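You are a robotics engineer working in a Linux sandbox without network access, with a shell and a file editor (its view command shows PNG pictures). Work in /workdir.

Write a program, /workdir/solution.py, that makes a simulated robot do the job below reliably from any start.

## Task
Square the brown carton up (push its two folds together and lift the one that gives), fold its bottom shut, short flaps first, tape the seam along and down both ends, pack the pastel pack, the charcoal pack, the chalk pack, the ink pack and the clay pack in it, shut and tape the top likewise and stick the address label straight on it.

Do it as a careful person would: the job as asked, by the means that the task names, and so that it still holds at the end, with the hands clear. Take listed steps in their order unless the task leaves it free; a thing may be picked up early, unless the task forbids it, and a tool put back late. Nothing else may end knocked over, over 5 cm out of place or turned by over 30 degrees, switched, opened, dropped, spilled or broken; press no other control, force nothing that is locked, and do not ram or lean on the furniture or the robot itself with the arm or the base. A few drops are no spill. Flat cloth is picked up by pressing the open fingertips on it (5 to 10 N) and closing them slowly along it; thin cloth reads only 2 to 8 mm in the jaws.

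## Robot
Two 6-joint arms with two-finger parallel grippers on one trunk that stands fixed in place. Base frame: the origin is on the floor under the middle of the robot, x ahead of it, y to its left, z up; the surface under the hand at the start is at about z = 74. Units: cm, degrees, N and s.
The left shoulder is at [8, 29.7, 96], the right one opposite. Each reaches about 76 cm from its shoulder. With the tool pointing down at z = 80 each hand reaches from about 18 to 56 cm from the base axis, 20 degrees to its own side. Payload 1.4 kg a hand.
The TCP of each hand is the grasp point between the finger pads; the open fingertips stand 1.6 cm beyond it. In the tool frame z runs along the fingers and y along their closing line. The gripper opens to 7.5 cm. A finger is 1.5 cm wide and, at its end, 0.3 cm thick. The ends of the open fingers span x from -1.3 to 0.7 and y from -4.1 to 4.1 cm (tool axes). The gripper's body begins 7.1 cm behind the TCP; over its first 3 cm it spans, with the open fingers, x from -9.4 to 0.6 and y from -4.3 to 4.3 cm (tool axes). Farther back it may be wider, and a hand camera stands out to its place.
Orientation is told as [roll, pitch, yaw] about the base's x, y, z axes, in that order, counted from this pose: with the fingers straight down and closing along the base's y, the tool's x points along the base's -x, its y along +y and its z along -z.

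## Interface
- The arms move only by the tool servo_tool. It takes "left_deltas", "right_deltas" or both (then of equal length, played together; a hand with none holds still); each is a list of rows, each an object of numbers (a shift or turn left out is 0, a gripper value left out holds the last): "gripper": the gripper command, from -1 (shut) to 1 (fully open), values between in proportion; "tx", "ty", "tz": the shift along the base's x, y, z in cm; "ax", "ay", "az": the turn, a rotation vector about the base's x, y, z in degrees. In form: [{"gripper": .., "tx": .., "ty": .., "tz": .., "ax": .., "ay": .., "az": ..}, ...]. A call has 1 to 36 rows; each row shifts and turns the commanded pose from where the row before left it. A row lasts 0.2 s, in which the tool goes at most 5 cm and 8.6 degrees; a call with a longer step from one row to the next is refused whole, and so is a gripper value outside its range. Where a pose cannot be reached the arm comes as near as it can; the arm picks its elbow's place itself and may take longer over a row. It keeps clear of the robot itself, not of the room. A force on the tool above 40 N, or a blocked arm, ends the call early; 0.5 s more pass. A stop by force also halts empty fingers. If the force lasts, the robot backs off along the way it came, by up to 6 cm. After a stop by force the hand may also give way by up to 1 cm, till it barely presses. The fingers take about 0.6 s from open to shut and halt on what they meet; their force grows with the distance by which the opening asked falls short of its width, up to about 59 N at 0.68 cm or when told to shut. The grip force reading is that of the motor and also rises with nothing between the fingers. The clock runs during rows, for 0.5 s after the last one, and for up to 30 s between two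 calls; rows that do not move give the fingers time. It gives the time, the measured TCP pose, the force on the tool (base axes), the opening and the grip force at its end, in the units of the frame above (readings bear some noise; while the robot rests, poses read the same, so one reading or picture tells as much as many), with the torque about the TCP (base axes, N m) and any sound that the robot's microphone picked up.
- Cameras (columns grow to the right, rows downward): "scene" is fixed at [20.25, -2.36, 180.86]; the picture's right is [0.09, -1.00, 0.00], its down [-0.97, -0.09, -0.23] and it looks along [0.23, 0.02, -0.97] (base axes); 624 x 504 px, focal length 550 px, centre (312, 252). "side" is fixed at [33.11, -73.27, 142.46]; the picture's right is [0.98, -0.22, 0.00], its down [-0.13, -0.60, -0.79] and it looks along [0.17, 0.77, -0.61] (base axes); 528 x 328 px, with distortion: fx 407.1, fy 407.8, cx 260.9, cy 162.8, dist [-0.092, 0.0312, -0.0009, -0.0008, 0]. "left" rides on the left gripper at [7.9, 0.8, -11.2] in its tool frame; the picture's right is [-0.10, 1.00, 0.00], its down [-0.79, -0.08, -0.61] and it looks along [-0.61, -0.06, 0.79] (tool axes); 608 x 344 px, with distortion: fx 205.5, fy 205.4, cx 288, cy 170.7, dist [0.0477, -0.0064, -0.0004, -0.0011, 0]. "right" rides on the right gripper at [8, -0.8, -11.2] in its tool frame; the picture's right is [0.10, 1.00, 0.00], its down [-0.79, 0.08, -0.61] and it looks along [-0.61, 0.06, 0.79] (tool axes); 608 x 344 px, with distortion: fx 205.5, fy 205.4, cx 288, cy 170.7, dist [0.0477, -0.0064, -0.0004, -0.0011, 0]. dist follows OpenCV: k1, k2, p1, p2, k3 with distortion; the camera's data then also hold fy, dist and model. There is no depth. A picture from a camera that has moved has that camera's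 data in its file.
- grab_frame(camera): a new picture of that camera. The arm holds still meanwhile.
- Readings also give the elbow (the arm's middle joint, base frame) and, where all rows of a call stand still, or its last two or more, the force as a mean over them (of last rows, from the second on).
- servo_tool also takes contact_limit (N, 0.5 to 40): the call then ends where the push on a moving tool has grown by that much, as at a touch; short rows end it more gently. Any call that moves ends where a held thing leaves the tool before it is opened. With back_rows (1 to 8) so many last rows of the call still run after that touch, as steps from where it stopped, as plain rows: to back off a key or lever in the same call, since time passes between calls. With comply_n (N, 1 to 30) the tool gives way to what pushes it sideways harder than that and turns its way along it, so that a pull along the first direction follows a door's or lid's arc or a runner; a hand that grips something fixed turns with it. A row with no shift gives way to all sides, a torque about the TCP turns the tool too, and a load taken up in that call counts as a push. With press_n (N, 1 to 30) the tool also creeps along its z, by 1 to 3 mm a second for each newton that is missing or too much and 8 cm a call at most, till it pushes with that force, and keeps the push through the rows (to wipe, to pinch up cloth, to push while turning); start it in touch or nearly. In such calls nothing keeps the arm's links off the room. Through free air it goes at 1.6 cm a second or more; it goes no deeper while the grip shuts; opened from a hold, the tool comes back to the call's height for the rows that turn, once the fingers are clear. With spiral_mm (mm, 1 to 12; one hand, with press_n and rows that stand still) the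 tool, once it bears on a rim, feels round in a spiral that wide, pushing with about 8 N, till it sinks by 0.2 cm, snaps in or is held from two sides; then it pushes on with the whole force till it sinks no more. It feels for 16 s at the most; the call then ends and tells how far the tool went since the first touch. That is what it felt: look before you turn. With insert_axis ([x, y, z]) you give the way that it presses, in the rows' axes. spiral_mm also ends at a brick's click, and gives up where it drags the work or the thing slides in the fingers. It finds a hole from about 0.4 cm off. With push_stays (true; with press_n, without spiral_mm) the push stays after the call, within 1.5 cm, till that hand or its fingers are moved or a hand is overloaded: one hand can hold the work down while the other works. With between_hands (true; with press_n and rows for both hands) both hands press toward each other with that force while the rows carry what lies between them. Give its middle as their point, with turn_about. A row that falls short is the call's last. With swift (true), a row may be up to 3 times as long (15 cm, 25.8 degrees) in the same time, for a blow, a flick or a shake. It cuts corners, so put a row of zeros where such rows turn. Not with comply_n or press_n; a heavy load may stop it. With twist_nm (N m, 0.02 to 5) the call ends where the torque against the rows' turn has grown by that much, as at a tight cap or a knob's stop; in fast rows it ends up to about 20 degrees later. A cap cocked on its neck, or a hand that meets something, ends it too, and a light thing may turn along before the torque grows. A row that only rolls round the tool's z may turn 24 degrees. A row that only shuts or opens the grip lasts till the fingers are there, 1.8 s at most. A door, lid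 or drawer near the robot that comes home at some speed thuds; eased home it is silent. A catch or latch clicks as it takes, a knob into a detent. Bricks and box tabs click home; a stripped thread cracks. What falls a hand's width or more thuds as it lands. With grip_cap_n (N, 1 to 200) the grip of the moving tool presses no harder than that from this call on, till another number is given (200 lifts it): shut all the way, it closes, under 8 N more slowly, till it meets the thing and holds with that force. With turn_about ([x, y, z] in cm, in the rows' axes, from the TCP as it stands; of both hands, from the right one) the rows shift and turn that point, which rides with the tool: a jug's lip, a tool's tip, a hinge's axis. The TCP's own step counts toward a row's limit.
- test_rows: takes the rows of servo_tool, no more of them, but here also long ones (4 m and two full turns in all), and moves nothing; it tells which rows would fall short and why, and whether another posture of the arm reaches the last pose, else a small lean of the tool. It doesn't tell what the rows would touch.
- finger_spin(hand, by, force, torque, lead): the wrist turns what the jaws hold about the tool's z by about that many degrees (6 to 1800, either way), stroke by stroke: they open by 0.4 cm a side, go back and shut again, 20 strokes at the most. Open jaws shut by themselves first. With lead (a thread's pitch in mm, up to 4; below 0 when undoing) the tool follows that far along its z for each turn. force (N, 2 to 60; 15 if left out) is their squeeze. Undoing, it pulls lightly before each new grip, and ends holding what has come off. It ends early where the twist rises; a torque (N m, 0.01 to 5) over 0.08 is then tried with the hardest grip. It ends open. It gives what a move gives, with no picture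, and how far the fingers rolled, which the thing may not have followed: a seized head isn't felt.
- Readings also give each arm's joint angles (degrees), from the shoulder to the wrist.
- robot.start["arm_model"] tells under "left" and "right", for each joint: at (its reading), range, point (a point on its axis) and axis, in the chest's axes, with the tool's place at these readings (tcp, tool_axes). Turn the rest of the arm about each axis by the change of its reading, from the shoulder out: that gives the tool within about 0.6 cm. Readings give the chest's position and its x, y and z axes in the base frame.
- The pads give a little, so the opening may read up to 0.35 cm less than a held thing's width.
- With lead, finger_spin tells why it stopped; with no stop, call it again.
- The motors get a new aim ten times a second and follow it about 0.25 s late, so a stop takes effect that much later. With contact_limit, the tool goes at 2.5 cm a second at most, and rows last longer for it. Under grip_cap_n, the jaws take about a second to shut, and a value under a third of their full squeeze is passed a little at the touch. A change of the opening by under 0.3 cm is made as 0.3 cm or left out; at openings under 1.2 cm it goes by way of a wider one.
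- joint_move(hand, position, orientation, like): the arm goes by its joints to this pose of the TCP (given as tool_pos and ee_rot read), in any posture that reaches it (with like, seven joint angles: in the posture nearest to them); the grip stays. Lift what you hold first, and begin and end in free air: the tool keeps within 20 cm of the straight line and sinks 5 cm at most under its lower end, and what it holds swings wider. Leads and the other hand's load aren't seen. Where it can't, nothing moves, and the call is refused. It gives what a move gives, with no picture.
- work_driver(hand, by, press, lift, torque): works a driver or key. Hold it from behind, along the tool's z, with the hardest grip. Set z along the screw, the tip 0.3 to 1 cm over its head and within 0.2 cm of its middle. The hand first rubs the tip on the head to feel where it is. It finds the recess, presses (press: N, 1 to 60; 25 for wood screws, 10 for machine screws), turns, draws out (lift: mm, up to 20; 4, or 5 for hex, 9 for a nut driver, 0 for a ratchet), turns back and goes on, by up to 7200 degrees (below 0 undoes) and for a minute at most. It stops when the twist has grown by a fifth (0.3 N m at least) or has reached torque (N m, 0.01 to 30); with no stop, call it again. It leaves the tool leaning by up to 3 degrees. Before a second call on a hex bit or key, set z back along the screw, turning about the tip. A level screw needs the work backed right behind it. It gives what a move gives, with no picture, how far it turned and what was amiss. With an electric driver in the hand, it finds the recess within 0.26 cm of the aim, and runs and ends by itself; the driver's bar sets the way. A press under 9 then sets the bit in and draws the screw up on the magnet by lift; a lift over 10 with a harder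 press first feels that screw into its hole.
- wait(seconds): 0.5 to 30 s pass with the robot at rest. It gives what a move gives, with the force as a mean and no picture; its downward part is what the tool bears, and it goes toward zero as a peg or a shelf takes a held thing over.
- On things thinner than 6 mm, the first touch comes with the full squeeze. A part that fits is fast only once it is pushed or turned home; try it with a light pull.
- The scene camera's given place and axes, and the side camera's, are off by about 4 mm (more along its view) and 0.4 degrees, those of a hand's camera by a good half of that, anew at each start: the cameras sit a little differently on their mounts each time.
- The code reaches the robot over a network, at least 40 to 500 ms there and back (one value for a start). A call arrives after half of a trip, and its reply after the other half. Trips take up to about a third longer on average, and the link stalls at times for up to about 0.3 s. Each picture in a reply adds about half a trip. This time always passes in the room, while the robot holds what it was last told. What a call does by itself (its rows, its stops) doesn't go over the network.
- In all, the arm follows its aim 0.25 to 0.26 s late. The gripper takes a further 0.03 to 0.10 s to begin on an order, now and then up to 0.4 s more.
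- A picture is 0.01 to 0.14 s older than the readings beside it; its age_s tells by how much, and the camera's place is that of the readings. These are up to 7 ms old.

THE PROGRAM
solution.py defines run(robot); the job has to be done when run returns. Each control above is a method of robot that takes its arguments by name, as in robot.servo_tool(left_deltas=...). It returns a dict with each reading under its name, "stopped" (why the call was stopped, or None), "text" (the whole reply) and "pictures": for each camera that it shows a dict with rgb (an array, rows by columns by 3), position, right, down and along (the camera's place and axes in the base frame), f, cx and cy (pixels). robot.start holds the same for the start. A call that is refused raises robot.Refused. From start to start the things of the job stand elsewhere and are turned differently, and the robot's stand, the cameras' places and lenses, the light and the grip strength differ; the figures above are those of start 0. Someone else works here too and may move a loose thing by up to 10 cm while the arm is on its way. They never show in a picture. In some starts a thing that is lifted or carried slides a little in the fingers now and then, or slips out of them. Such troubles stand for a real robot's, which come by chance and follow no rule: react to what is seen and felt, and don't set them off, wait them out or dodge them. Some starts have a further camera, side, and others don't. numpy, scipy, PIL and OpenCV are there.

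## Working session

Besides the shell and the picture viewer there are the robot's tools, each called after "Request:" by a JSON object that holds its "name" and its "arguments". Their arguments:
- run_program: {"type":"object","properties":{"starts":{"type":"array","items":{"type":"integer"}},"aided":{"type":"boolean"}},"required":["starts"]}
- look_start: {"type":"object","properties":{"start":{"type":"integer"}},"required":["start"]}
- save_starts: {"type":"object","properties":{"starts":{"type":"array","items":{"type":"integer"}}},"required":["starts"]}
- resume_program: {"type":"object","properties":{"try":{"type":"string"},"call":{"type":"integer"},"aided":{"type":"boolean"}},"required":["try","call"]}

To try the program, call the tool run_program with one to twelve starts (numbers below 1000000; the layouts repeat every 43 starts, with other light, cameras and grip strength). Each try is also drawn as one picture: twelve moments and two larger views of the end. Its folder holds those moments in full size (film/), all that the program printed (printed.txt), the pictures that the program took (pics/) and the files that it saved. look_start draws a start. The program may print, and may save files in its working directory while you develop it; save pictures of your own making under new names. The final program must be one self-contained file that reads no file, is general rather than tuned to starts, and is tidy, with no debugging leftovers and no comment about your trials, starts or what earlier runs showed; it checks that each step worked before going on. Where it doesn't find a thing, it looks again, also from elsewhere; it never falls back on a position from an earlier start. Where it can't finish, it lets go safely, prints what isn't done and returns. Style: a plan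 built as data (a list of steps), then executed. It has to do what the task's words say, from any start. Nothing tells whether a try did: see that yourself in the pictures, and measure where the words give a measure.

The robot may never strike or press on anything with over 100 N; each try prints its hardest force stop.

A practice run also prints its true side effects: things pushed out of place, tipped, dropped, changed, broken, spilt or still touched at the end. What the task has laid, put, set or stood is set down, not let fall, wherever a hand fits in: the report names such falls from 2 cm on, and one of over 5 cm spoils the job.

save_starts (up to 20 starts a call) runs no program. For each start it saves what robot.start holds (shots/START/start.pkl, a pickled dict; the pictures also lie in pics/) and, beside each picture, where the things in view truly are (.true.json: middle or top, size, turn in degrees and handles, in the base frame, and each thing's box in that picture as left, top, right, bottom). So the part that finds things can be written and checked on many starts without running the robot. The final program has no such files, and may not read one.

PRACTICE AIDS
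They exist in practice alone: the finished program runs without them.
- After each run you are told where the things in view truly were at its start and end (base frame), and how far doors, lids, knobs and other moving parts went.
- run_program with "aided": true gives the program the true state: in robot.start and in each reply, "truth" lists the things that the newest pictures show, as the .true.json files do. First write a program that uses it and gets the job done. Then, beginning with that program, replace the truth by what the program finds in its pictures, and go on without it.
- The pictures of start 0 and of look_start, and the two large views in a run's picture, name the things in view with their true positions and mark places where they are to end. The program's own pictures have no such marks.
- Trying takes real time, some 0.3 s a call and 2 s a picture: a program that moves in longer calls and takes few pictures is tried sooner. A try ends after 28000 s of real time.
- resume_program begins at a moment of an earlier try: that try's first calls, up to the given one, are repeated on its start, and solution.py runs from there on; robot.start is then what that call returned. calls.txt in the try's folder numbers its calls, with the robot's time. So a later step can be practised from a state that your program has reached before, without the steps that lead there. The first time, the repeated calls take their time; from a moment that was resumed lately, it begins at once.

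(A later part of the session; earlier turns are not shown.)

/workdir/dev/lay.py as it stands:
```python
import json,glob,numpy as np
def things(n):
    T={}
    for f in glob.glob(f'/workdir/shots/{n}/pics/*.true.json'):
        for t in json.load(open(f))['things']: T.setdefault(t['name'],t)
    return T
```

```bash
cd /workdir && cat parts/p2_sight.py && cat parts/p3_things.py && cat dev/t_find.py && cat dev/showcol.py && cat dev/dv.py
```

```text
# ---------------------------------------------------------------- pictures

# Hues as (log red/green, log blue/green), counted from the blue mat's.
HUES = {
    "mat": [(0, 0), (0.08, -0.03), (-0.06, 0.04)],
    "grey": [(0.24, -0.17), (0.32, -0.25)],
    "brown": [(0.48, -0.48), (0.56, -0.58)],
    "orange": [(0.7, -0.72), (0.82, -0.95), (0.92, -1.3)],
    "yellow": [(0.42, -0.9), (0.5, -1.3)],
    "red": [(0.72, -0.3), (1.0, -0.34), (1.35, -0.5)],
    "green": [(0.05, -0.42), (-0.15, -0.56), (-0.35, -0.72)],
    "blue": [(0.1, 0.17), (0, 0.3), (-0.12, 0.45)],
}
COLOURS = list(HUES) + ["dark", "white", "hidden"]
MAT_TONE = vec(-0.25, 0.16, 4.7)
CORNERS = np.array([(x, y, z) for x in (-1, 1) for y in (-1, 1) for z in (-1, 1)])


def colour_map(rgb):
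    """For each pixel, its place in COLOURS."""
    log = np.log(cv2.GaussianBlur(rgb.astype(np.float32), (0, 0), 0.6) + 4)
    tone = np.stack([log[..., 0] - log[..., 1], log[..., 2] - log[..., 1], log.mean(-1)], -1)
    mat = (norm(tone[..., :2] - MAT_TONE[:2]) < 0.2) & (tone[..., 2] > 3.8)
    tone -= np.median(tone[mat], 0) if mat.sum() > 3000 else MAT_TONE
    colours = np.argmin([np.min([np.hypot(tone[..., 0] - a, tone[..., 1] - b) for a, b in hues], 0) for hues in HUES.values()], 0)
    mat = (norm(tone[..., :2]) < 0.1).astype(np.float32)
    light = tone[..., 2] - cv2.blur(mat * tone[..., 2], (51, 51)) / (cv2.blur(mat, (51, 51)) + 0.02)
    grey = colours == COLOURS.index("grey")
    colours[grey & (light < -0.3)] = COLOURS.index("dark")
    colours[grey & (light > 0.3)] = COLOURS.index("white")
    return colours.astype(np.uint8)


def corners(solid):
    centre, rotation, half = solid
    return centre + (CORNERS * half) @ rotation.T


def hand_parts(pose, width):
    """The fingers and the gripper's body as convex sets of points."""
    finger = np.array([(x, y, z) for z, wide, thick in ((1.8, 1.2, 0.5), (-4.5, 7, 2.4), (-7.1, 9, 2.4))
                       for x in (0.9, -wide) for y in (width / 2 - 0.15, width / 2 + thick)])
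    body = corners(block((-4.4, 0, -8.6), (5.2, 5.5, 1.7)))
    return [pose[0] + part @ pose[1].T for part in (finger, finger * (1, -1, 1), body)]


class View:
    """A picture sorted into colours, with the robot's own arms blanked."""

    def __init__(self, picture, rig=None, offset=0):
        self.origin = picture["position"] + offset * np.ones(3)
        self.axes = Rotation.from_matrix(np.array([picture[name] for name in ("right", "down", "along")])).as_matrix()
        self.focal = vec(picture["f"], picture.get("fy", picture["f"]))
        self.centre = vec(picture["cx"], picture["cy"])
        self.rgb = picture["rgb"]
        if "dist" in picture:
            matrix = np.array([(self.focal[0], 0, self.centre[0]), (0, self.focal[1], self.centre[1]), (0, 0, 1)])
            self.rgb = cv2.undistort(self.rgb, matrix, vec(*picture["dist"]))
        self.colours = colour_map(self.rgb)
        hidden = (self.rgb.max(-1) == 0).astype(np.uint8) if "dist" in picture else np.zeros_like(self.colours)
        for hand in SIDE if rig else ():
            pose = rig.pose(hand)
            hidden |= self.outline(hand_parts(pose, rig.width(hand)))
            if norm(pose[0] - self.origin) > 15:
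                centres, radii = arm_balls(hand, inverse(hand, *pose)[0], hand_balls(0)[-4:])
                for pixel, depth, radius in zip(self.project(centres), self.depth(centres), radii + 1):
                    if depth > radius:
                        cv2.circle(hidden, tuple(pixel.astype(int).tolist()), int(self.focal[0] * radius / depth), 1, -1)
        self.colours[hidden > 0] = COLOURS.index("hidden")

    def depth(self, points):
        return (points - self.origin) @ self.axes[2]

    def project(self, points):
        local = (points - self.origin) @ self.axes.T
        return self.centre + self.focal * np.clip(local[..., :2] / np.maximum(local[..., 2:], 0.5), -20, 20)

    def on_level(self, pixels, z):
        """Where the sight lines of pixels meet a height."""
        rays = np.concatenate([(pixels - self.centre) / self.focal, np.ones_like(pixels[..., :1])], -1) @ self.axes
        return self.origin + rays * (z - self.origin[2]) / np.minimum(rays[..., 2:], -1e-3)

    def weights(self, other=0.0, **weights):
        return np.array([weights.get(name, 0 if name == "hidden" else other) for name in COLOURS], np.float32)[self.colours]

    def colour_at(self, points):
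        pixels = self.project(points).round().astype(int)
        inside = ((pixels >= 0) & (pixels < self.colours.shape[::-1])).all(-1)
        pixels = pixels * inside[..., None]
        return np.array(COLOURS)[np.where(inside, self.colours[pixels[..., 1], pixels[..., 0]], -1)]

    def outline(self, parts):
        """The pixels that convex sets of points cover."""
        mask = np.zeros_like(self.colours)
        for part in parts:
            if self.depth(part).max() > 1:
                cv2.fillConvexPoly(mask, cv2.convexHull((self.project(part) * 16).round().astype(np.int32)), 1, shift=4)
        return mask

    def share(self, parts, *colours):
        """The part of an outline's visible pixels that has one of these colours, and their number."""
        seen = self.colours[(self.outline(parts) > 0) & (self.colours != COLOURS.index("hidden"))]
        return np.isin(seen, [COLOURS.index(name) for name in colours]).sum() / max(len(seen), 1), len(seen)

    def patches(self, z, least, *colours):
        """The points, at a height, of each patch of these colours that covers so many square cm; largest first."""
        mask = np.isin(self.colours, [COLOURS.index(name) for name in colours]).astype(np.uint8)
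        mask = cv2.morphologyEx(cv2.morphologyEx(mask, cv2.MORPH_OPEN, np.ones((2, 2))), cv2.MORPH_CLOSE, np.ones((3, 3)))
        count, labels, stats, _ = cv2.connectedComponentsWithStats(mask)
        found = []
        for label in 1 + np.flatnonzero(stats[1:, 4] > 12):
            points = self.on_level(np.argwhere(labels == label)[:, ::-1].astype(float), z)
            area = np.sum(self.depth(points) ** 3) / self.focal.prod() / (self.origin[2] - z)
            if area > least:
                found.append((area, points))
        return [points for _, points in sorted(found, key=lambda item: -item[0])]

    def fit(self, layers, starts, steps):
        """The values with which a shape best covers its colours, and its score.

        Each layer is a function from values to convex parts, with a weight for each pixel.
        """
        def cost(values):
            return -sum(cv2.sumElems(cv2.copyTo(weights, self.outline(shape(values))))[0] for shape, weights in layers)

        values = min((vec(*start) for start in starts), key=cost)
        for scale in (1, 0.5, 0.25):
            simplex = values + scale * np.vstack([np.zeros(len(steps)), np.diag(steps)])
            best = minimize(cost, values, method="Nelder-Mead", options=dict(initial_simplex=simplex, xatol=0.04, fatol=1e9))
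            values = best.x
        return values, -best.fun


# ---------------------------------------------------------------- the things; a place is (x, y, yaw)

PACKS = {"pastel": ("orange", vec(8.5, 5.6, 2.4)), "charcoal": ("dark", vec(10, 4, 2.2)),
         "chalk": ("green", vec(8.2, 5.2, 2.8)), "ink": ("blue", vec(6.2, 4.2, 4)), "clay": ("red", vec(7, 4.5, 2.4))}
LABEL, LABEL_Z = vec(11.4, 7.6, 0), 81.5
GUN_Z, ROLL, ROLLER, GUN_WEIGHT_AT = 76.9, vec(13, 2.6, 0), vec(23.5, -3.5, 0), vec(11, 1, 0)
HALF_LONG, HALF_SHORT, FLAP, WALL = 11.2, 7.7, 7.5, 9.4


def on(place, local, z=0):
    """Points given in a place's own axes, their heights counted from z."""
    return vec(place[0], place[1], z) + np.asarray(local) @ turn(Z, place[2]).T


def standing(place, size, floor=TABLE):
    return block((place[0], place[1], floor + size[2] / 2), vec(*size) / 2, turn(Z, place[2]))


def disc(centre, radius, low, high):
    return np.array([centre + vec(radius * cos(a), radius * sin(a), z) for a in range(0, 360, 20) for z in (low, high)])


def flat_shape(place):
    return [corners(standing(place, (37.5, 24.7, 0.8)))]


def gun_handle(place):
    return [on(place, corners(block((0.3, 0, 0), (6.3, 1.15, 1.5))), GUN_Z), on(place, disc(ROLL, 3.6, 2.7, 2.8), GUN_Z)]


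def gun_roll(place):
    return [on(place, disc(ROLL, 5.3, -2.4, 2.4), GUN_Z)]


def label_shape(place, z=LABEL_Z):
    return [corners(standing(place, LABEL, z))]


def middle(points):
    return points[:, :2].mean(0)


def find_flat(view, near=None):
    """The place of the flat carton; its yaw runs along its length, to the left."""
    weights = view.weights(brown=1, mat=-1)
    spots = [near[:2]] if near is not None else [middle(p) for p in view.patches(TABLE, 60, "brown") if middle(p)[0] < 70]
    starts = [(x + dx, y + dy, yaw) for x, y in spots[:3] for dx in (-4, 0, 4) for dy in (-4, 0, 4) for yaw in range(50, 131, 10)]
    if starts:
        place = view.fit([(flat_shape, weights)], starts, (2, 2, 5))[0]
        if view.share(flat_shape(place), "brown")[0] > 0.85:
            return place
    return None


def find_pack(view, name, floor=TABLE, near=None, within=15):
    """The place of a pack that lies flat at a height."""
    colour, size = PACKS[name]

    def shape(place, grown=0):
        return [corners(standing(place, size + (grown, grown, 0), floor))]

    weights = view.weights(-1, **{"grey": 0.2, "white": 0.5, "brown": -0.5, colour: 1})
    best, best_mark = None, 0.55
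    for patch in view.patches(floor + size[2], 2.5, colour):
        x, y = middle(patch)
        if np.ptp(patch, axis=0).max() > 18 or (norm(near[:2] - (x, y)) > within if near is not None else not 14 < x < 88):
            continue
        starts = [(x + d * cos(yaw), y + d * sin(yaw), yaw) for yaw in range(0, 180, 15) for d in (-2, 0, 2)]
        place = view.fit([(shape, weights)], starts, (1, 1, 8))[0]
        (own, count), (light, _) = view.share(shape(place), colour), view.share(shape(place), "white", "grey")
        (wide, wide_count), whole = view.share(shape(place, 2.4), colour, "white", "grey"), view.outline(shape(place)).sum()
        spill = (wide * wide_count - (own + light) * count) / max(wide_count - count, 1)
        mark = min(own + light, 2.5 * own, 0.5 + 5 * light, 1.5 * count / max(whole, 1)) - 0.5 * max(spill - 0.2, 0)
        if mark > best_mark:
            best, best_mark = place, mark
    return best


def find_gun(view, near=None):
    """The place of the tape gun's handle; its yaw points to the nose."""
    layers = [(gun_handle, view.weights(-1, red=1)), (gun_roll, view.weights(-1, red=0.5, orange=1, yellow=0.5, brown=0))]
    spots = [middle(patch) for patch in view.patches(GUN_Z + 2, 8, "red")]
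    starts = [(*(spot - turn(Z, yaw)[:2] @ part), yaw) for spot in spots for part in (0 * ROLL, ROLL) for yaw in range(-180, 180, 15)]
    starts = starts if near is None else [near] + [start for start in starts if norm(near[:2] - start[:2]) < 14]
    if starts:
        place = view.fit(layers, starts, (1, 1, 5))[0]
        (red, count), (roll, _) = view.share(gun_handle(place)[:1], "red"), view.share(gun_roll(place), "red", "orange")
        if red > 0.7 and roll > 0.7 and count > 0.4 * view.outline(gun_handle(place)[:1]).sum() > 0:
            return place
    return None


def find_label(view, z=LABEL_Z, near=None):
    """The place of the address label; its yaw runs along its length."""
    weights = view.weights(-1, white=1, grey=-0.2, dark=-0.5)
    best, best_mark = None, 0.45
    for patch in view.patches(z, 25, "white"):
        x, y = middle(patch)
        if np.ptp(patch, axis=0).max() > 20 or near is not None and norm(near[:2] - (x, y)) > 14:
            continue
        place = view.fit([(lambda p: label_shape(p, z), weights)], [(x, y, yaw) for yaw in range(-90, 90, 10)], (1, 1, 5))[0]
        rim = on(place, [(x, y, 0) for x in range(-2, 7) for y in (-4.8, 4.8)], z)
        mark = view.share(label_shape(place, z), "white", "grey")[0] - np.mean(view.colour_at(rim) == "white")
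        if mark > best_mark:
            best, best_mark = vec(place[0], place[1], wrap(place[2], 180)), mark
    return best

from showcol import *
from lay import things
def draw(v,parts,im,col=(0,255,0)):
    for p in parts: cv2.polylines(im,[cv2.convexHull((v.project(p)*16).astype('i4'))],True,col,1,cv2.LINE_AA,4)
if __name__=='__main__':
  ims=[]; lay={}; show=list(map(int,sys.argv[1:]))
  for n in show or range(40):
    S=shot(n); v=View(S['pictures']['scene'],fake(S)); T=things(n); im=v.rgb[:,:,::-1].copy(); t0=time.time(); s='%2d'%n; L=lay[n]={}
    def rep(k,p,t,per=180):
        global s
        L[k]=p; s+=' %s'%k[:4]+(' ------------- ' if p is None else ' (%3.0f,%3.0f,%4.0f)'%tuple(p) if t is None else ' %4.1f %4.1f %4.1f'%(p[0]-t[0],p[1]-t[1],wrap(p[2]-t[2],per)))
    p=find_flat(v); t=T.get('brown carton'); rep('flat',p,t and (*(V(*t['centre'])+7.5*V(cos(t['yaw']),sin(t['yaw']),0))[:2],t['yaw']))
    if p is not None: draw(v,flat_shape(p),im)
    for k in PACKS:
        p=find_pack(v,k); t=T.get(k+' pack'); rep(k,p,t and (*t['centre'][:2],t['yaw']+90))
        if p is not None: draw(v,[corners(standing(p,PACKS[k][1]))],im)
    p=find_gun(v); t=T.get('red tape gun'); rep('gun',p,t and (*t['handles'][0][:2],t['yaw']),360)
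    if p is not None: draw(v,gun_handle(p)+gun_roll(p),im)
    p=find_label(v); t=T.get('address label'); rep('label',p,t and (*t['centre'][:2],t['yaw']+90))
    if p is not None: draw(v,label_shape(p),im)
    print(s,'%.1fs'%(time.time()-t0)); ims.append(im)
  if show: sheet(ims,3,scale=0.85)
  else: pickle.dump(lay,open('/workdir/dev/found.pkl','wb'))
from dv import *
PAL=dict(mat=(230,190,150),grey=(140,140,140),brown=(40,90,150),orange=(0,150,255),yellow=(0,255,255),red=(0,0,255),green=(0,200,0),blue=(200,0,0),dark=(0,0,0),white=(255,255,255),hidden=(200,0,200))
def paint(v): return np.array([PAL[c] for c in COLOURS],'u1')[v.colours]
def fake(S):
    return Rig(type('R',(),{'start':S}))
def shot(n): return pickle.load(open(f'/workdir/shots/{n}/start.pkl','rb'))
def sheet(ims,cols,out='/workdir/v/a.png',scale=1):
    h=max(i.shape[0] for i in ims); w=max(i.shape[1] for i in ims); ims=[np.pad(i,((0,h-i.shape[0]),(0,w-i.shape[1]),(0,0))) for i in ims]
    while len(ims)%cols: ims.append(ims[0]*0)
    a=np.vstack([np.hstack(ims[i:i+cols]) for i in range(0,len(ims),cols)]); cv2.imwrite(out,cv2.resize(a,None,fx=scale,fy=scale,interpolation=cv2.INTER_AREA if scale<1 else cv2.INTER_NEAREST))
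if __name__=='__main__':
    ims=[]
    for a in sys.argv[1:]:
        n,cam=a.split(':'); S=shot(int(n)); t=time.time(); v=View(S['pictures'][cam],fake(S)); print(time.time()-t); ims+=[v.rgb[:,:,::-1],paint(v)]
    sheet(ims,4,scale=0.62)
"""dev layer: loads the parts into one namespace, adds logging, truth and checkpoints"""
import glob, pickle, os, sys, time
for _f in sorted(glob.glob('/workdir/parts/p*.py')): exec(compile(open(_f).read(),_f,'exec'),globals())
np.set_printoptions(precision=2,suppress=True,linewidth=220)
V=vec
class DRig(Rig):
    def __init__(s,robot,n=0):
        Rig.__init__(s,robot); s.n=n; s.truth={}; s.k=0; s.note(robot.start); s.log=[]
    def __getstate__(s): return {k:v for k,v in s.__dict__.items() if k!='robot'}
    def note(s,r):
        for t in r.get('truth') or []: s.truth[t['name']]=t
    def call(s,control,**kw):
        s.n+=1; r=Rig.call(s,control,**kw); s.note(r)
        for l in r.get('text','').split('\n'):
            if any(w in l.lower() for w in ('sound','heard','micro')): print('   SOUND [%d]'%s.n,l[:200])
        if control=='servo_tool' and 'out of reach' in r['text']: print('   !! [%d]'%s.n,[l[:200] for l in r['text'].split('\n') if 'out of reach' in l])
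        elif r.get('stopped') and 'contact_limit' not in kw: print('   !! [%d]'%s.n,r['stopped'][:110])
        return r
    def route(s,h,goal,width,ignore):
        w=Rig.route(s,h,goal,width,ignore); q=np.array([np.interp(np.linspace(0,3,31),range(4),j) for j in w.T]).T; c=s.clearance(h,q,width,ignore)
        if c[3:-3].min()<2: print('   route',h,'[%d] clearance'%s.n,c[::3].round(1))
        return w
    def show(s,h,tag=''):
        p,R=s.pose(h); q,m=inverse(h,*s.aim[h])
        print(f"[{s.n}] {tag} {h[0]} t{s.reading['clock']} p{p.round(1)} e{(p-s.aim[h][0]).round(1)} r{turn_between(s.aim[h][1],R).round(0)} m{m:.0f} F{s.force(h)} w{s.width(h)}")
    def pic(s,cam,name=''):
        r=s.call('grab_frame',camera=cam); P=r['pictures'][cam]; s.k+=1; name=f'p{s.k:02d}_{name}_{cam}'
        cv2.imwrite(name+'.png',P['rgb'][:,:,::-1])
        pickle.dump(dict(P=P,r={k:v for k,v in s.reading.items() if k not in('pictures','arm_model')},truth=r.get('truth'),aim=dict(s.aim)),open(name+'.pkl','wb'))
        return P
    def save(s,name,extra=None):
        pickle.dump((s,extra),open(f'ck_{name}.pkl','wb')); print('CHECKPOINT',name,'call',s.n,'t',s.reading['clock'])
    def box(s,tag='',cam='scene'):
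        r=s.call('grab_frame',camera=cam); T={t['name']:t for t in r['truth']}
        W={k:V(*T[n]['centre']) for k,n in (('f','brown carton'),('b','brown carton back wall'),('l','brown carton left wall'),('r','brown carton right wall')) if n in T}
        ax=[T[n]['axis'] for n in T if n.endswith('wall')]
        fl=' '.join('%s%s%d'%(k[13],k.split()[3][0],round(t['now'])) for k,t in sorted(T.items()) if k.endswith('flap') and abs(t['now'])>1.5)
        c=(W['f']+W['b'])/2 if 'f' in W and 'b' in W else (W['l']+W['r'])/2 if 'l' in W and 'r' in W else None
        yaw=T['brown carton']['yaw']%180 if 'brown carton' in T else None
        if tag is not None: print(tag,'c',None if c is None else c.round(1),'yaw',yaw,'axis',ax[:1],'shear',s.truth['brown carton left wall']['now'],fl,'F',s.force('left').round(),s.force('right').round())
        return c,yaw
    def world(s):
        for k,t in s.truth.items():
            if k.endswith('pack') or k in('red tape gun','label feeder'):
                s.solids[k.split()[-2] if 'gun' not in k else 'gun']=block(t['centre'],V(*t['size'])/2,turn(Z,t['yaw']))
def old(robot,path):
    sys.path.insert(0,'/workdir/dev'); o=pickle.load(open('/workdir/runs/'+path,'rb'))
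    s=DRig.__new__(DRig); s.robot=type('R',(),{'start':o.r}); Rig.__init__(s,s.robot); s.robot=robot; s.aim=dict(o.cmd); s.n=o.n; s.truth=o.truth; s.k=0; return s
def resume(robot,path):
    s,extra=pickle.load(open('/workdir/runs/'+path,'rb')); s.robot=robot; s.k=0; return s,extra
```

```bash
cd /workdir/dev && ls -la && for f in stage_a.py stage_a2.py stage_b3.py s_c.py s_d.py; do echo "#### $f"; cat $f; done
```

```text
total 184
drwxr-xr-x 3 agent agent 4096 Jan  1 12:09 .
drwxr-xr-x 9 agent agent 4096 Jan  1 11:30 ..
drwxr-xr-x 2 agent agent 4096 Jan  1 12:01 __pycache__
-rw-r--r-- 1 agent agent 1620 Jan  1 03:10 avg_gun.py
-rw-r--r-- 1 agent agent 1280 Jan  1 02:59 cam.py
-rw-r--r-- 1 agent agent  713 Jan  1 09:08 chk1.py
-rw-r--r-- 1 agent agent 2149 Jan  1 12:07 colstat.py
-rw-r--r-- 1 agent agent 3702 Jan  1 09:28 dv.py
-rw-r--r-- 1 agent agent 3342 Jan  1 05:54 kin.py
-rw-r--r-- 1 agent agent  203 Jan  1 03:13 lay.py
-rw-r--r-- 1 agent agent 2335 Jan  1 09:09 reach_anchor.py
-rw-r--r-- 1 agent agent 1420 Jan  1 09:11 reach_anchor2.py
-rw-r--r-- 1 agent agent 1090 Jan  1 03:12 reach_gun.py
-rw-r--r-- 1 agent agent  675 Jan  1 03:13 reach_gun2.py
-rw-r--r-- 1 agent agent  924 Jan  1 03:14 reach_gun3.py
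-rw-r--r-- 1 agent agent  810 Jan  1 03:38 reach_gun4.py
-rw-r--r-- 1 agent agent  912 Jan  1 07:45 reach_gun5.py
-rw-r--r-- 1 agent agent  572 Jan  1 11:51 reach_label.py
-rw-r--r-- 1 agent agent  981 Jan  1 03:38 reach_p6.py
-rw-r--r-- 1 agent agent  779 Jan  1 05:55 reach_p7.py
-rw-r--r-- 1 agent agent 1014 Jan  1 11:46 reach_pack.py
-rw-r--r-- 1 agent agent 1185 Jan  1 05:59 reach_pinch.py
-rw-r--r-- 1 agent agent 1276 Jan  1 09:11 reach_sq.py
-rw-r--r-- 1 agent agent  819 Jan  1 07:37 reach_t1.py
-rw-r--r-- 1 agent agent  653 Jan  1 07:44 reach_v2.py
-rw-r--r-- 1 agent agent  577 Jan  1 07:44 reach_v2b.py
-rw-r--r-- 1 agent agent 6338 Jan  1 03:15 rig.py
-rw-r--r-- 1 agent agent 1449 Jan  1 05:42 room.py
-rw-r--r-- 1 agent agent 2752 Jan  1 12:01 s_c.py
-rw-r--r-- 1 agent agent 2159 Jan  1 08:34 s_d.py
-rw-r--r-- 1 agent agent 2281 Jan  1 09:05 s_e.py
-rw-r--r-- 1 agent agent 3273 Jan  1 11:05 s_f.py
-rw-r--r-- 1 agent agent 4434 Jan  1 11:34 s_g.py
-rw-r--r-- 1 agent agent  192 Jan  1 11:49 s_h.py
-rw-r--r-- 1 agent agent 3109 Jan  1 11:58 s_i.py
-rw-r--r-- 1 agent agent 1091 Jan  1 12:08 showcol.py
-rw-r--r-- 1 agent agent 3251 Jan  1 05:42 stage_a.py
-rw-r--r-- 1 agent agent 2394 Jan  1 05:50 stage_a2.py
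-rw-r--r-- 1 agent agent 1888 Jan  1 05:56 stage_b.py
-rw-r--r-- 1 agent agent 1860 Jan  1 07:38 stage_b2.py
-rw-r--r-- 1 agent agent 2321 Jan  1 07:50 stage_b3.py
-rw-r--r-- 1 agent agent 1131 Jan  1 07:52 stage_c.py
-rw-r--r-- 1 agent agent 1482 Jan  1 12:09 t_find.py
-rw-r--r-- 1 agent agent  931 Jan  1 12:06 tops.py
#### stage_a.py
from rig import *
def square(g,c,yaw,W=3.5,l0=15,hh=0.3,al=20,dx=0):
    ang=lambda: g.truth['brown carton left wall']['now']
    Rc=rot(Z,yaw+90); u=Rc@-Y; c=V(c[0],c[1],74)+Rc@X*dx
    OL=V(-0.3,W/2,1.6); OR=V(-0.3,0,1.6); OFF={'left':OL,'right':OR}
    def tip(h): p,R=g.pose(h); return p+R@OFF[h]
    RL=lambda a,p=0: Rc@rot(X,-a)@rot(Y,-p)@R0; RR=lambda a: Rc@rot(X,a)@R0
    def L(p,R,F=(0,0,0),o=OL): return g.push('left',p-R@o,R,V(*F),at=p)
    def Rt(p,R,F=(0,0,0)): return g.push('right',p-R@OR,R,V(*F),at=p)
    def state(tag):
        g.call('grab_frame',camera='scene'); T=g.truth
        print(tag,'ang',ang(),'lw',T['brown carton left wall']['centre'],T['brown carton']['yaw'],'tipL',tip('left'),'tipR',tip('right'),'gap %.1f'%np.linalg.norm(tip('left')-tip('right')),'F',g.r['left_force'],g.r['stopped'] or '')
    a=c-u*12; b=c+u*27.3
    g.go2(L(a+Z*7,RL(l0)),Rt(b+Z*7,RR(0)),gl=W/3.75-1,gr=-1,hold=2)
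    ea,eb=a+Z*7-tip('left'),b+Z*7-tip('right'); ea[2]=eb[2]=0
    g.go2(L(a+ea-Z*1.2,RL(l0)),Rt(b+eb-Z*1.2,RR(0)),v=1.2,hold=2)
    za,zb=tip('left')[2],tip('right')[2]
    def both(pl,pr,la,F,dr=1,**k):
        d=pr-pl; d/=np.linalg.norm(d)
        g.go2(L(pl,RL(la),d*F),Rt(pr,RR(0),-d*F-Z*dr),v=1,w=3,hold=1,**k)
    g.by('left',Z*1.0)
    for k in range(8):
        e=za+hh-tip('left')[2]
        if e<0.07: break
        g.by('left',Z*min(e,0.35),hold=1)
    a=tip('left'); b=a+u*37.4; b[2]=zb+0.1; print('steps',k,'h %.2f'%(a[2]-za),end=' ')
    g.go('right',*Rt(b,RR(0),-u*3-Z*1),v=1,hold=1)
    both(a,b,l0,7)
    a,b=tip('left'),tip('right'); g0=np.linalg.norm(a-b); print('table %.2f %.2f  tips %.2f %.2f gap %.1f'%(za,zb,a[2],b[2],g0),end=' ')
    t=np.radians(al); p=a+u*37*(1-np.cos(t))+Z*37*np.sin(t)
    both(p,b,l0+al+10,8); s=''
    for F in (8,10,12,14,16,18,20,22,24):
        both(p,b,l0+al+10,F); s+=' %d:%.0f/%.1f'%(F,ang(),np.linalg.norm(tip('left')-tip('right'))-g0)
        if ang()>8 or g.r['stopped']: break
    print(s,g.r['stopped'] or '')
    if ang()<8:
        both(p,b,l0+al+10,7); both(a+Z*.3,b,l0,5); both(a-u+Z*.5,b+u,l0,0)
        g.go2(L(a-u+Z*7,RL(l0)),Rt(b+u+Z*7,RR(0)))
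        return False
    g.save('gave'); state('gave')
    b0=b.copy(); b0[2]=zb+0.8
    pitch=np.clip((c[0]-34)*2,0,30)
    def left(th,b,fr,ft=None,dr=0):
        t=np.radians(th); B=b-u*15.3; r=-np.cos(t)*u+np.sin(t)*Z; P=B+(22.2+dr)*r+Z*.2
        d=b-P; D=np.linalg.norm(d); F=(min(12,50*D/330/np.sin(t))*d/D if ft is None else ft*(np.sin(t)*u+np.cos(t)*Z))-fr*r
        k=min(1,(th-35)/45)
        R=RL(min(60,90-th/2),pitch*k)
        return L(P,R,F,OL*(1-k)+k*V(-0.3,0,1.6-W/2/np.tan(t/2))),F
    for th,sh,lr in ((50,3,4),(65,8,15),(82,12,28)):
        b=b0-u*sh
        P,F=left(th,b,2)
        g.go2(P,Rt(b,RR(lr),-u*(F@u)),v=1.5,w=3); state(th)
    b=tip('right'); b[2]=zb+0.2
    g.go2(left(86,b,5,1.5)[0],Rt(b,RR(30),-u*1.5)); state('press')
    g.go('right',g.cmd['right'][0]+u*6+Z*5,v=2); g.by('right',u*14+Z*9); state('away')
    for th in (100,120,137):
        g.go('left',*left(th,b,4,1.5)[0],v=2,w=4); state(th)
    for th,fr,dr in ((120,2,0),(100,1,0),(97,0,4)):
        g.go('left',*left(th,b,fr,0,dr)[0],v=2,w=4)
    g.by('left',-u*5,v=1.5,hold=2); state('free')
    g.save('sq')
    return True
#### stage_a2.py
from rig import *
def bend(g,c,yaw,zb,W=3.5):
    ang=lambda: g.truth['brown carton left wall']['now']
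    Rc=rot(Z,yaw+90); u=Rc@-Y
    OL=V(-0.3,W/2,1.6); OR=V(-0.3,0,1.6); OFF={'left':OL,'right':OR}
    def tip(h,o=None): p,R=g.pose(h); return p+R@(OFF[h] if o is None else o)
    RL=lambda a,p=0: Rc@rot(X,-a)@rot(Y,-p)@R0; RR=lambda a,p=0: Rc@rot(X,a)@rot(Y,-p)@R0
    def L(p,R,F=(0,0,0),o=OL): return g.push('left',p-R@o,R,V(*F),at=p)
    def Rt(p,R,F=(0,0,0),o=OR): return g.push('right',p-R@o,R,V(*F),at=p)
    def state(tag):
        if tag in (50,65,80,'press','cage',105,122): return
        g.call('grab_frame',camera='scene'); T=g.truth
        print(tag,'ang',ang(),'lw',T['brown carton left wall']['centre'],T['brown carton']['yaw'],'tipL',tip('left'),'tipR',tip('right'),'F',g.r['left_force'],g.r['right_force'],g.r['stopped'] or '')
    b0=tip('right'); b0[2]=zb+0.9
    pitch=np.clip((c[0]-34)*2,0,25)
    seat=lambda a: V(-0.3,0,1.6-W/2/np.tan(np.radians(a)/2))
    rad=lambda th: -np.cos(np.radians(th))*u+np.sin(np.radians(th))*Z
    def left(th,b,fr,ft=None,dr=0):
        t=np.radians(th); B=b-u*15.3; r=rad(th); P=B+(22.2+dr)*r+Z*.2
        d=b-P; D=np.linalg.norm(d); F=(min(12,50*D/330/np.sin(t))*d/D if ft is None else ft*rad(th+90))-fr*r
        k=min(1,(th-35)/45)
        R=RL(min(60,90-th/2),pitch*k)
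        return L(P,R,F,OL*(1-k)+k*seat(th)),F
    for th,sh,lr in ((50,3,4),(65,8,15),(80,13,28)):
        b=b0-u*sh
        P,F=left(th,b,1)
        g.go2(P,Rt(b,RR(lr),-u*(F@u+1.5)),v=1.5,w=3); state(th)
    b=tip('right'); b[2]=zb+0.2
    g.go2(left(86,b,3,1.5)[0],Rt(b,RR(30),-u*1.5)); state('press')
    dr=np.linalg.norm(tip('left',seat(88))-Z*.2-(b-u*15.3))-22.2; print('dr %.2f'%dr)
    g.go('right',g.cmd['right'][0]+u*6+Z*5,v=2)
    def right(th,back=0):
        R=RR(45+(th-90)*0.3,pitch); T=b+22.2*rad(th)+Z*(.2+dr*.5)
        return Rt(T-R[:,2]*back,R,o=seat(180-th*0.8-18)+V(0,0,0.5))
    g.go('right',*right(88,7),g=W/3.75-1); g.go('right',*right(88),v=1.5); state('cage')
    for th in (105,122,138):
        g.go2(left(th,b,3,1.5,dr)[0],right(th),v=2,w=4); state(th)
    g.wait(20); state('held')
    for th in (120,100,84):
        g.go2(left(th,b,2,0,dr)[0],right(th),v=2,w=4); state(th)
    g.go2((g.cmd['left'][0]-g.cmd['left'][1][:,2]*5,None),(g.cmd['right'][0]-g.cmd['right'][1][:,2]*5,None),v=1.5,hold=2); state('free')
    g.save('sq')
#### stage_b3.py
from rig import *
def boxinfo(g,tag='',cam='scene'):
    r=g.call('grab_frame',camera=cam); T={t['name']:t for t in r['truth']}
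    W={k:V(*T[n]['centre']) for k,n in (('f','brown carton'),('b','brown carton back wall'),('l','brown carton left wall'),('r','brown carton right wall')) if n in T}
    ax=[T[n]['axis'] for n in T if n.endswith('wall')]
    fl={k[13]+k.split()[3][0]:round(t['now']) for k,t in sorted(T.items()) if k.endswith('flap') and abs(t['now'])>1.5}
    c=(W['f']+W['b'])/2 if 'f' in W and 'b' in W else (W['l']+W['r'])/2 if 'l' in W and 'r' in W else None
    yaw=None
    if 'f' in W and 'b' in W: d=W['f']-W['b']; yaw=np.degrees(np.arctan2(d[1],d[0]))-90
    elif 'brown carton' in T: yaw=T['brown carton']['yaw']
    print(tag,'c',None if c is None else np.round(c,1),'yaw',None if yaw is None else round(yaw),'axis',ax[:1],'shear',g.truth['brown carton left wall']['now'],fl,g.r['stopped'] or '')
    return c,yaw
def pinch(c,yaw,k,lead,depth=5,ang=32,off=0.5):
    Rb=rot(Z,yaw)@rot(Y,k); Rf=Rb@rot(Y,lead); R=Rf@rot(Z,-ang)@frame(X,x=Y)
    return c+Rb@V(-4.7,off,11)-Rf@X*(7.5-depth)-R[:,2]*1.6,R
def flex(k): return 2.35*(11*np.sin(np.radians(k))-4.7*np.cos(np.radians(k)))
def stand(g,c,yaw,c2,yaw2,h='left'):
    def P(depth,lead,dz=0):
        p,R=pinch(c,yaw,0,0,depth); n=rot(Z,yaw)@Y; tip=p+R[:,2]*1.6; R=rot(n,lead)@R
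        return tip-R[:,2]*1.6+Z*dz,R
    g.go(h,*P(-3,22,2),g=1,hold=1); g.show(h,'pre')
    g.go(h,*P(5,14,0.5),v=1.5,hold=1); g.show(h,'in'); boxinfo(g,'in')
    g.go(h,g=-1,hold=3); g.show(h,'shut'); boxinfo(g,'shut')
    path=[]; cur=V(0,yaw,*c,14)
    for k,a,f in ((16,max(yaw,0),0),(45,28,.6),(60,52,1),(72,72,1),(88,yaw2,1)):
        t=np.radians(k); nxt=V(k,a,*(c[:2]+(c2[:2]-c[:2])*f),77+12.5*np.sin(t)+11.2*np.cos(t),max(flex(k),6))
        n=int(np.ceil(np.abs(nxt-cur)[:2].max()/4)); path=[]
        for i in range(1,n+1):
            w=cur+(nxt-cur)*i/n; path.append(pinch(w[2:5],w[1],w[0],w[5]))
        g.play({h:path}); cur=nxt; boxinfo(g,(k,a))
    g.go(h,*pinch(V(*c2[:2],86.6),yaw2,90,8),v=1,w=3,hold=1); g.show(h,'down'); boxinfo(g,'down')
    g.go(h,*pinch(V(*c2[:2],86.4),yaw2,90,0),v=1,w=3,hold=1); g.show(h,'level'); boxinfo(g,'level')
    g.go(h,g=0,hold=3); g.go(h,*pinch(V(*c2[:2],86.4),yaw2,90,0,-3),v=2,hold=1); return boxinfo(g,'open')
#### s_c.py
from dv import *
def axes(yaw): return turn(Z,yaw)@X, turn(Z,yaw)@-Y
def short_pose(h,c,yaw,zh,th,out=0,r=5.8,pitch=10):
    A,B=axes(yaw); a=A*SIDE[h]
    lean=np.interp(th,[0,35,80,100,130,160],[4,8,40,40,28,12]); w=43-lean
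    dirn=lambda t: cos(t)*Z-sin(t)*a
    hinge=V(*c[:2],zh)+a*11.2
    p=hinge+7.5*dirn(th)-(7.5-r)*dirn(max(th,w)); n=dirn(max(th,w)+90)
    R=turn(A,-pitch)@frame(-a*sin(lean)-Z*cos(lean),a)
    o=V(np.interp(th,[45,80],[-0.7,0.4]),0,1.6)
    return placing(o,p-n*(0.2+out),R),o,n
def hold_short(h,c,yaw,zh,depth):
    A,B=axes(yaw); R=frame(B*sin(28)-Z*cos(28),-B)
    return placing(V(0,0,1.6),V(*c[:2],zh+3)+A*SIDE[h]*11.2+B*0.5-R[:,2]*(4.5-depth)/cos(28),R)
def hold_long(h,c,yaw,zh,depth,lean=38,at=7.0,side=-1):
    A,B=axes(yaw); a=A*SIDE[h]
    R=frame(-a*sin(lean)-Z*cos(lean),a)
    tip=V(*c[:2],zh+7.85-4.5)+a*at+B*side*7.7-R[:,2]*(4.5-depth)/cos(lean)
    return placing(V(0,0,1.6),tip,R)
def take(g,h,pose):
    g.travel(h,pose(-2),width=5,hold=1); g.line(h,pose(4.5),speed=2,hold=1); g.settle(h,pose(4.5)[0]); g.grip(h,0)
def short(g,h,c,yaw,zh,hold=3,r=5.8,lim=152):
    o='left' if h=='right' else 'right'; A,B=axes(yaw); a=A*SIDE[h]
    g.travel(h,short_pose(h,c,yaw,zh,0,3)[0],width=0,hold=1)
    rest=g.aim[o]; p0=g.pose(o)[0]; moved=np.zeros(3); F=8.; dr=0; side=0
    def aims(th,F):
        pose,spot,n=short_pose(h,c+moved+B*side,yaw,zh,th,r=r+dr)
        return pushing(h,pose,spot,F*n),pushing(o,rest,V(0,0,0),-0.7*F*n*(1,1,0))
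    g.follow(dict(zip((h,o),zip(aims(0,0),aims(15,3.5),aims(30,6)))),speed=1.2,spin=5); goal=30
    for i in range(20):
        moved=(g.pose(o)[0]-p0)*(1,1,0)
        d=g.spot(h,short_pose(h,c,yaw,zh,goal)[1])-(V(*c[:2],zh)+a*11.2+moved)
        th=(np.degrees(np.arctan2(-d@a,d[2]))+40)%360-38; rm=np.hypot(d@a,d[2])
        g.box('goal %d th %d r %.1f F %.1f dr %.1f'%(goal,th,rm,F,dr))
        if th>lim: break
        F=np.clip(F+0.12*(goal+8-th),3,12) if i else F; dr=np.clip(dr+0.6*(r-rm),-1.5,1.5); side=np.clip(side-0.5*d@B,-1.5,1.5)
        goal=min(th+8,lim); g.follow(dict(zip((h,o),zip(aims(goal,F)))),speed=1.2,spin=5)
    g.wait(hold); g.box('held')
    g.follow({h:[short_pose(h,c,yaw,zh,th)[0] for th in (min(130,lim-5),100)]+[short_pose(h,c,yaw,zh,80,4)[0],short_pose(h,c,yaw,zh,30,7)[0]],o:[rest]*4},speed=2)
    return g.box('free')
def shorts(g,c,yaw,zh,**k):
    g.solids['carton']=block((c[0],c[1],zh-4.8),(11.3,7.8,12.5),turn(Z,yaw))
    take(g,'left',lambda d:hold_short('left',c,yaw,zh,d)); g.box('held')
    c,yaw=short(g,"right",c,yaw,zh,**k)
    take(g,'right',lambda d:hold_long('right',c,yaw,zh,d)); g.box('held')
    g.grip('left',5); g.line('left',hold_short('left',c,yaw,zh,-2)); g.box('changed')
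    return short(g,"left",c,yaw,zh,**k)
#### s_d.py
from s_c import *
LT=V(0.4,0,1.6)
def long_pose(h,c,yaw,zh,th,out=0,r=5.9):
    A,B=axes(yaw); a=A*SIDE[h]; b=B*SIDE[h]
    dirn=lambda t: cos(t)*Z-sin(t)*b
    hinge=V(*c[:2],zh+0.35)+b*7.7+a*np.interp(th,[30,90],[0.5,4])
    w=np.interp(th,[0,90],[25,5])*SIDE[h]*(1 if h=='left' else 0.3)
    R=turn(A,-w)@frame(-a*sin(46)-Z*cos(46),a); n=dirn(th+90)
    return placing(LT,hinge+r*dirn(th)-n*(np.interp(th,[0,35],[1.3,0.4])+out),R),n,hinge,b
def longs(g,c,yaw,zh,r=5.9):
    A,B=axes(yaw)
    for h in SIDE: g.travel(h,long_pose(h,c,yaw,zh,0,2.5)[0],width=0,hold=1)
    F={h:9. for h in SIDE}; dr={h:0 for h in SIDE}
    def aim(h,th,F):
        pose,n,_,_=long_pose(h,c,yaw,zh,th,r=r+dr[h]); return pushing(h,pose,LT,F*n)
    g.follow({h:[aim(h,0,0),aim(h,10,4),aim(h,20,7)] for h in SIDE},speed=1.2,spin=5); goal=20
    for i in range(12):
        ths={}
        for h in SIDE:
            _,n,hinge,b=long_pose(h,c,yaw,zh,goal); d=g.spot(h,LT)+0.4*n-hinge
            ths[h]=np.degrees(np.arctan2(-d@b,d[2])); rm=np.hypot(d@b,d[2]); dr[h]=np.clip(dr[h]+0.6*(r-rm),-1.5,1.5)
            if i: F[h]=np.clip(F[h]+0.12*(goal+6-ths[h]),4,13)
            print('   ',h,'th %d r %.1f F %.1f'%(ths[h],rm,F[h]),end='')
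        g.box(' goal %d'%goal)
        if min(ths.values())>83 or goal>=90: break
        goal=min(np.mean(list(ths.values()))+8,90); g.follow({h:[aim(h,goal,F[h])] for h in SIDE},speed=1.2,spin=5)
    g.follow({h:[aim(h,90,11)] for h in SIDE},speed=1.2); g.wait(5); g.box('held')
    for h in SIDE: g.show(h)
    g.follow({h:[aim(h,70,0),aim(h,45,0),shifted(aim(h,40,0),Z*3+A*SIDE[h]*5)] for h in SIDE},speed=1.5,hold=2); return g.box('free')
def seam_pose(c,yaw,zh,up,at=8,lean=35):
    A,B=axes(yaw)
    return placing(LT,V(*c[:2],zh+0.55+up)+A*at,frame(-A*sin(lean)-Z*cos(lean),A))
def hold_seam(g,c,yaw,zh,F=18):
    h='left'; g.travel(h,seam_pose(c,yaw,zh,7),width=7.5,hold=1); g.line(h,seam_pose(c,yaw,zh,4.5),hold=1); g.settle(h,seam_pose(c,yaw,zh,4.5)[0]); g.box('over')
    for up,f,w in ((3,6,7.5),(2,10,6),(1,13,4.5),(0,F,4)):
        g.line(h,pushing(h,seam_pose(c,yaw,zh,up),LT,-Z*f),width=w,speed=1,hold=1); g.box(up); g.show(h)
```

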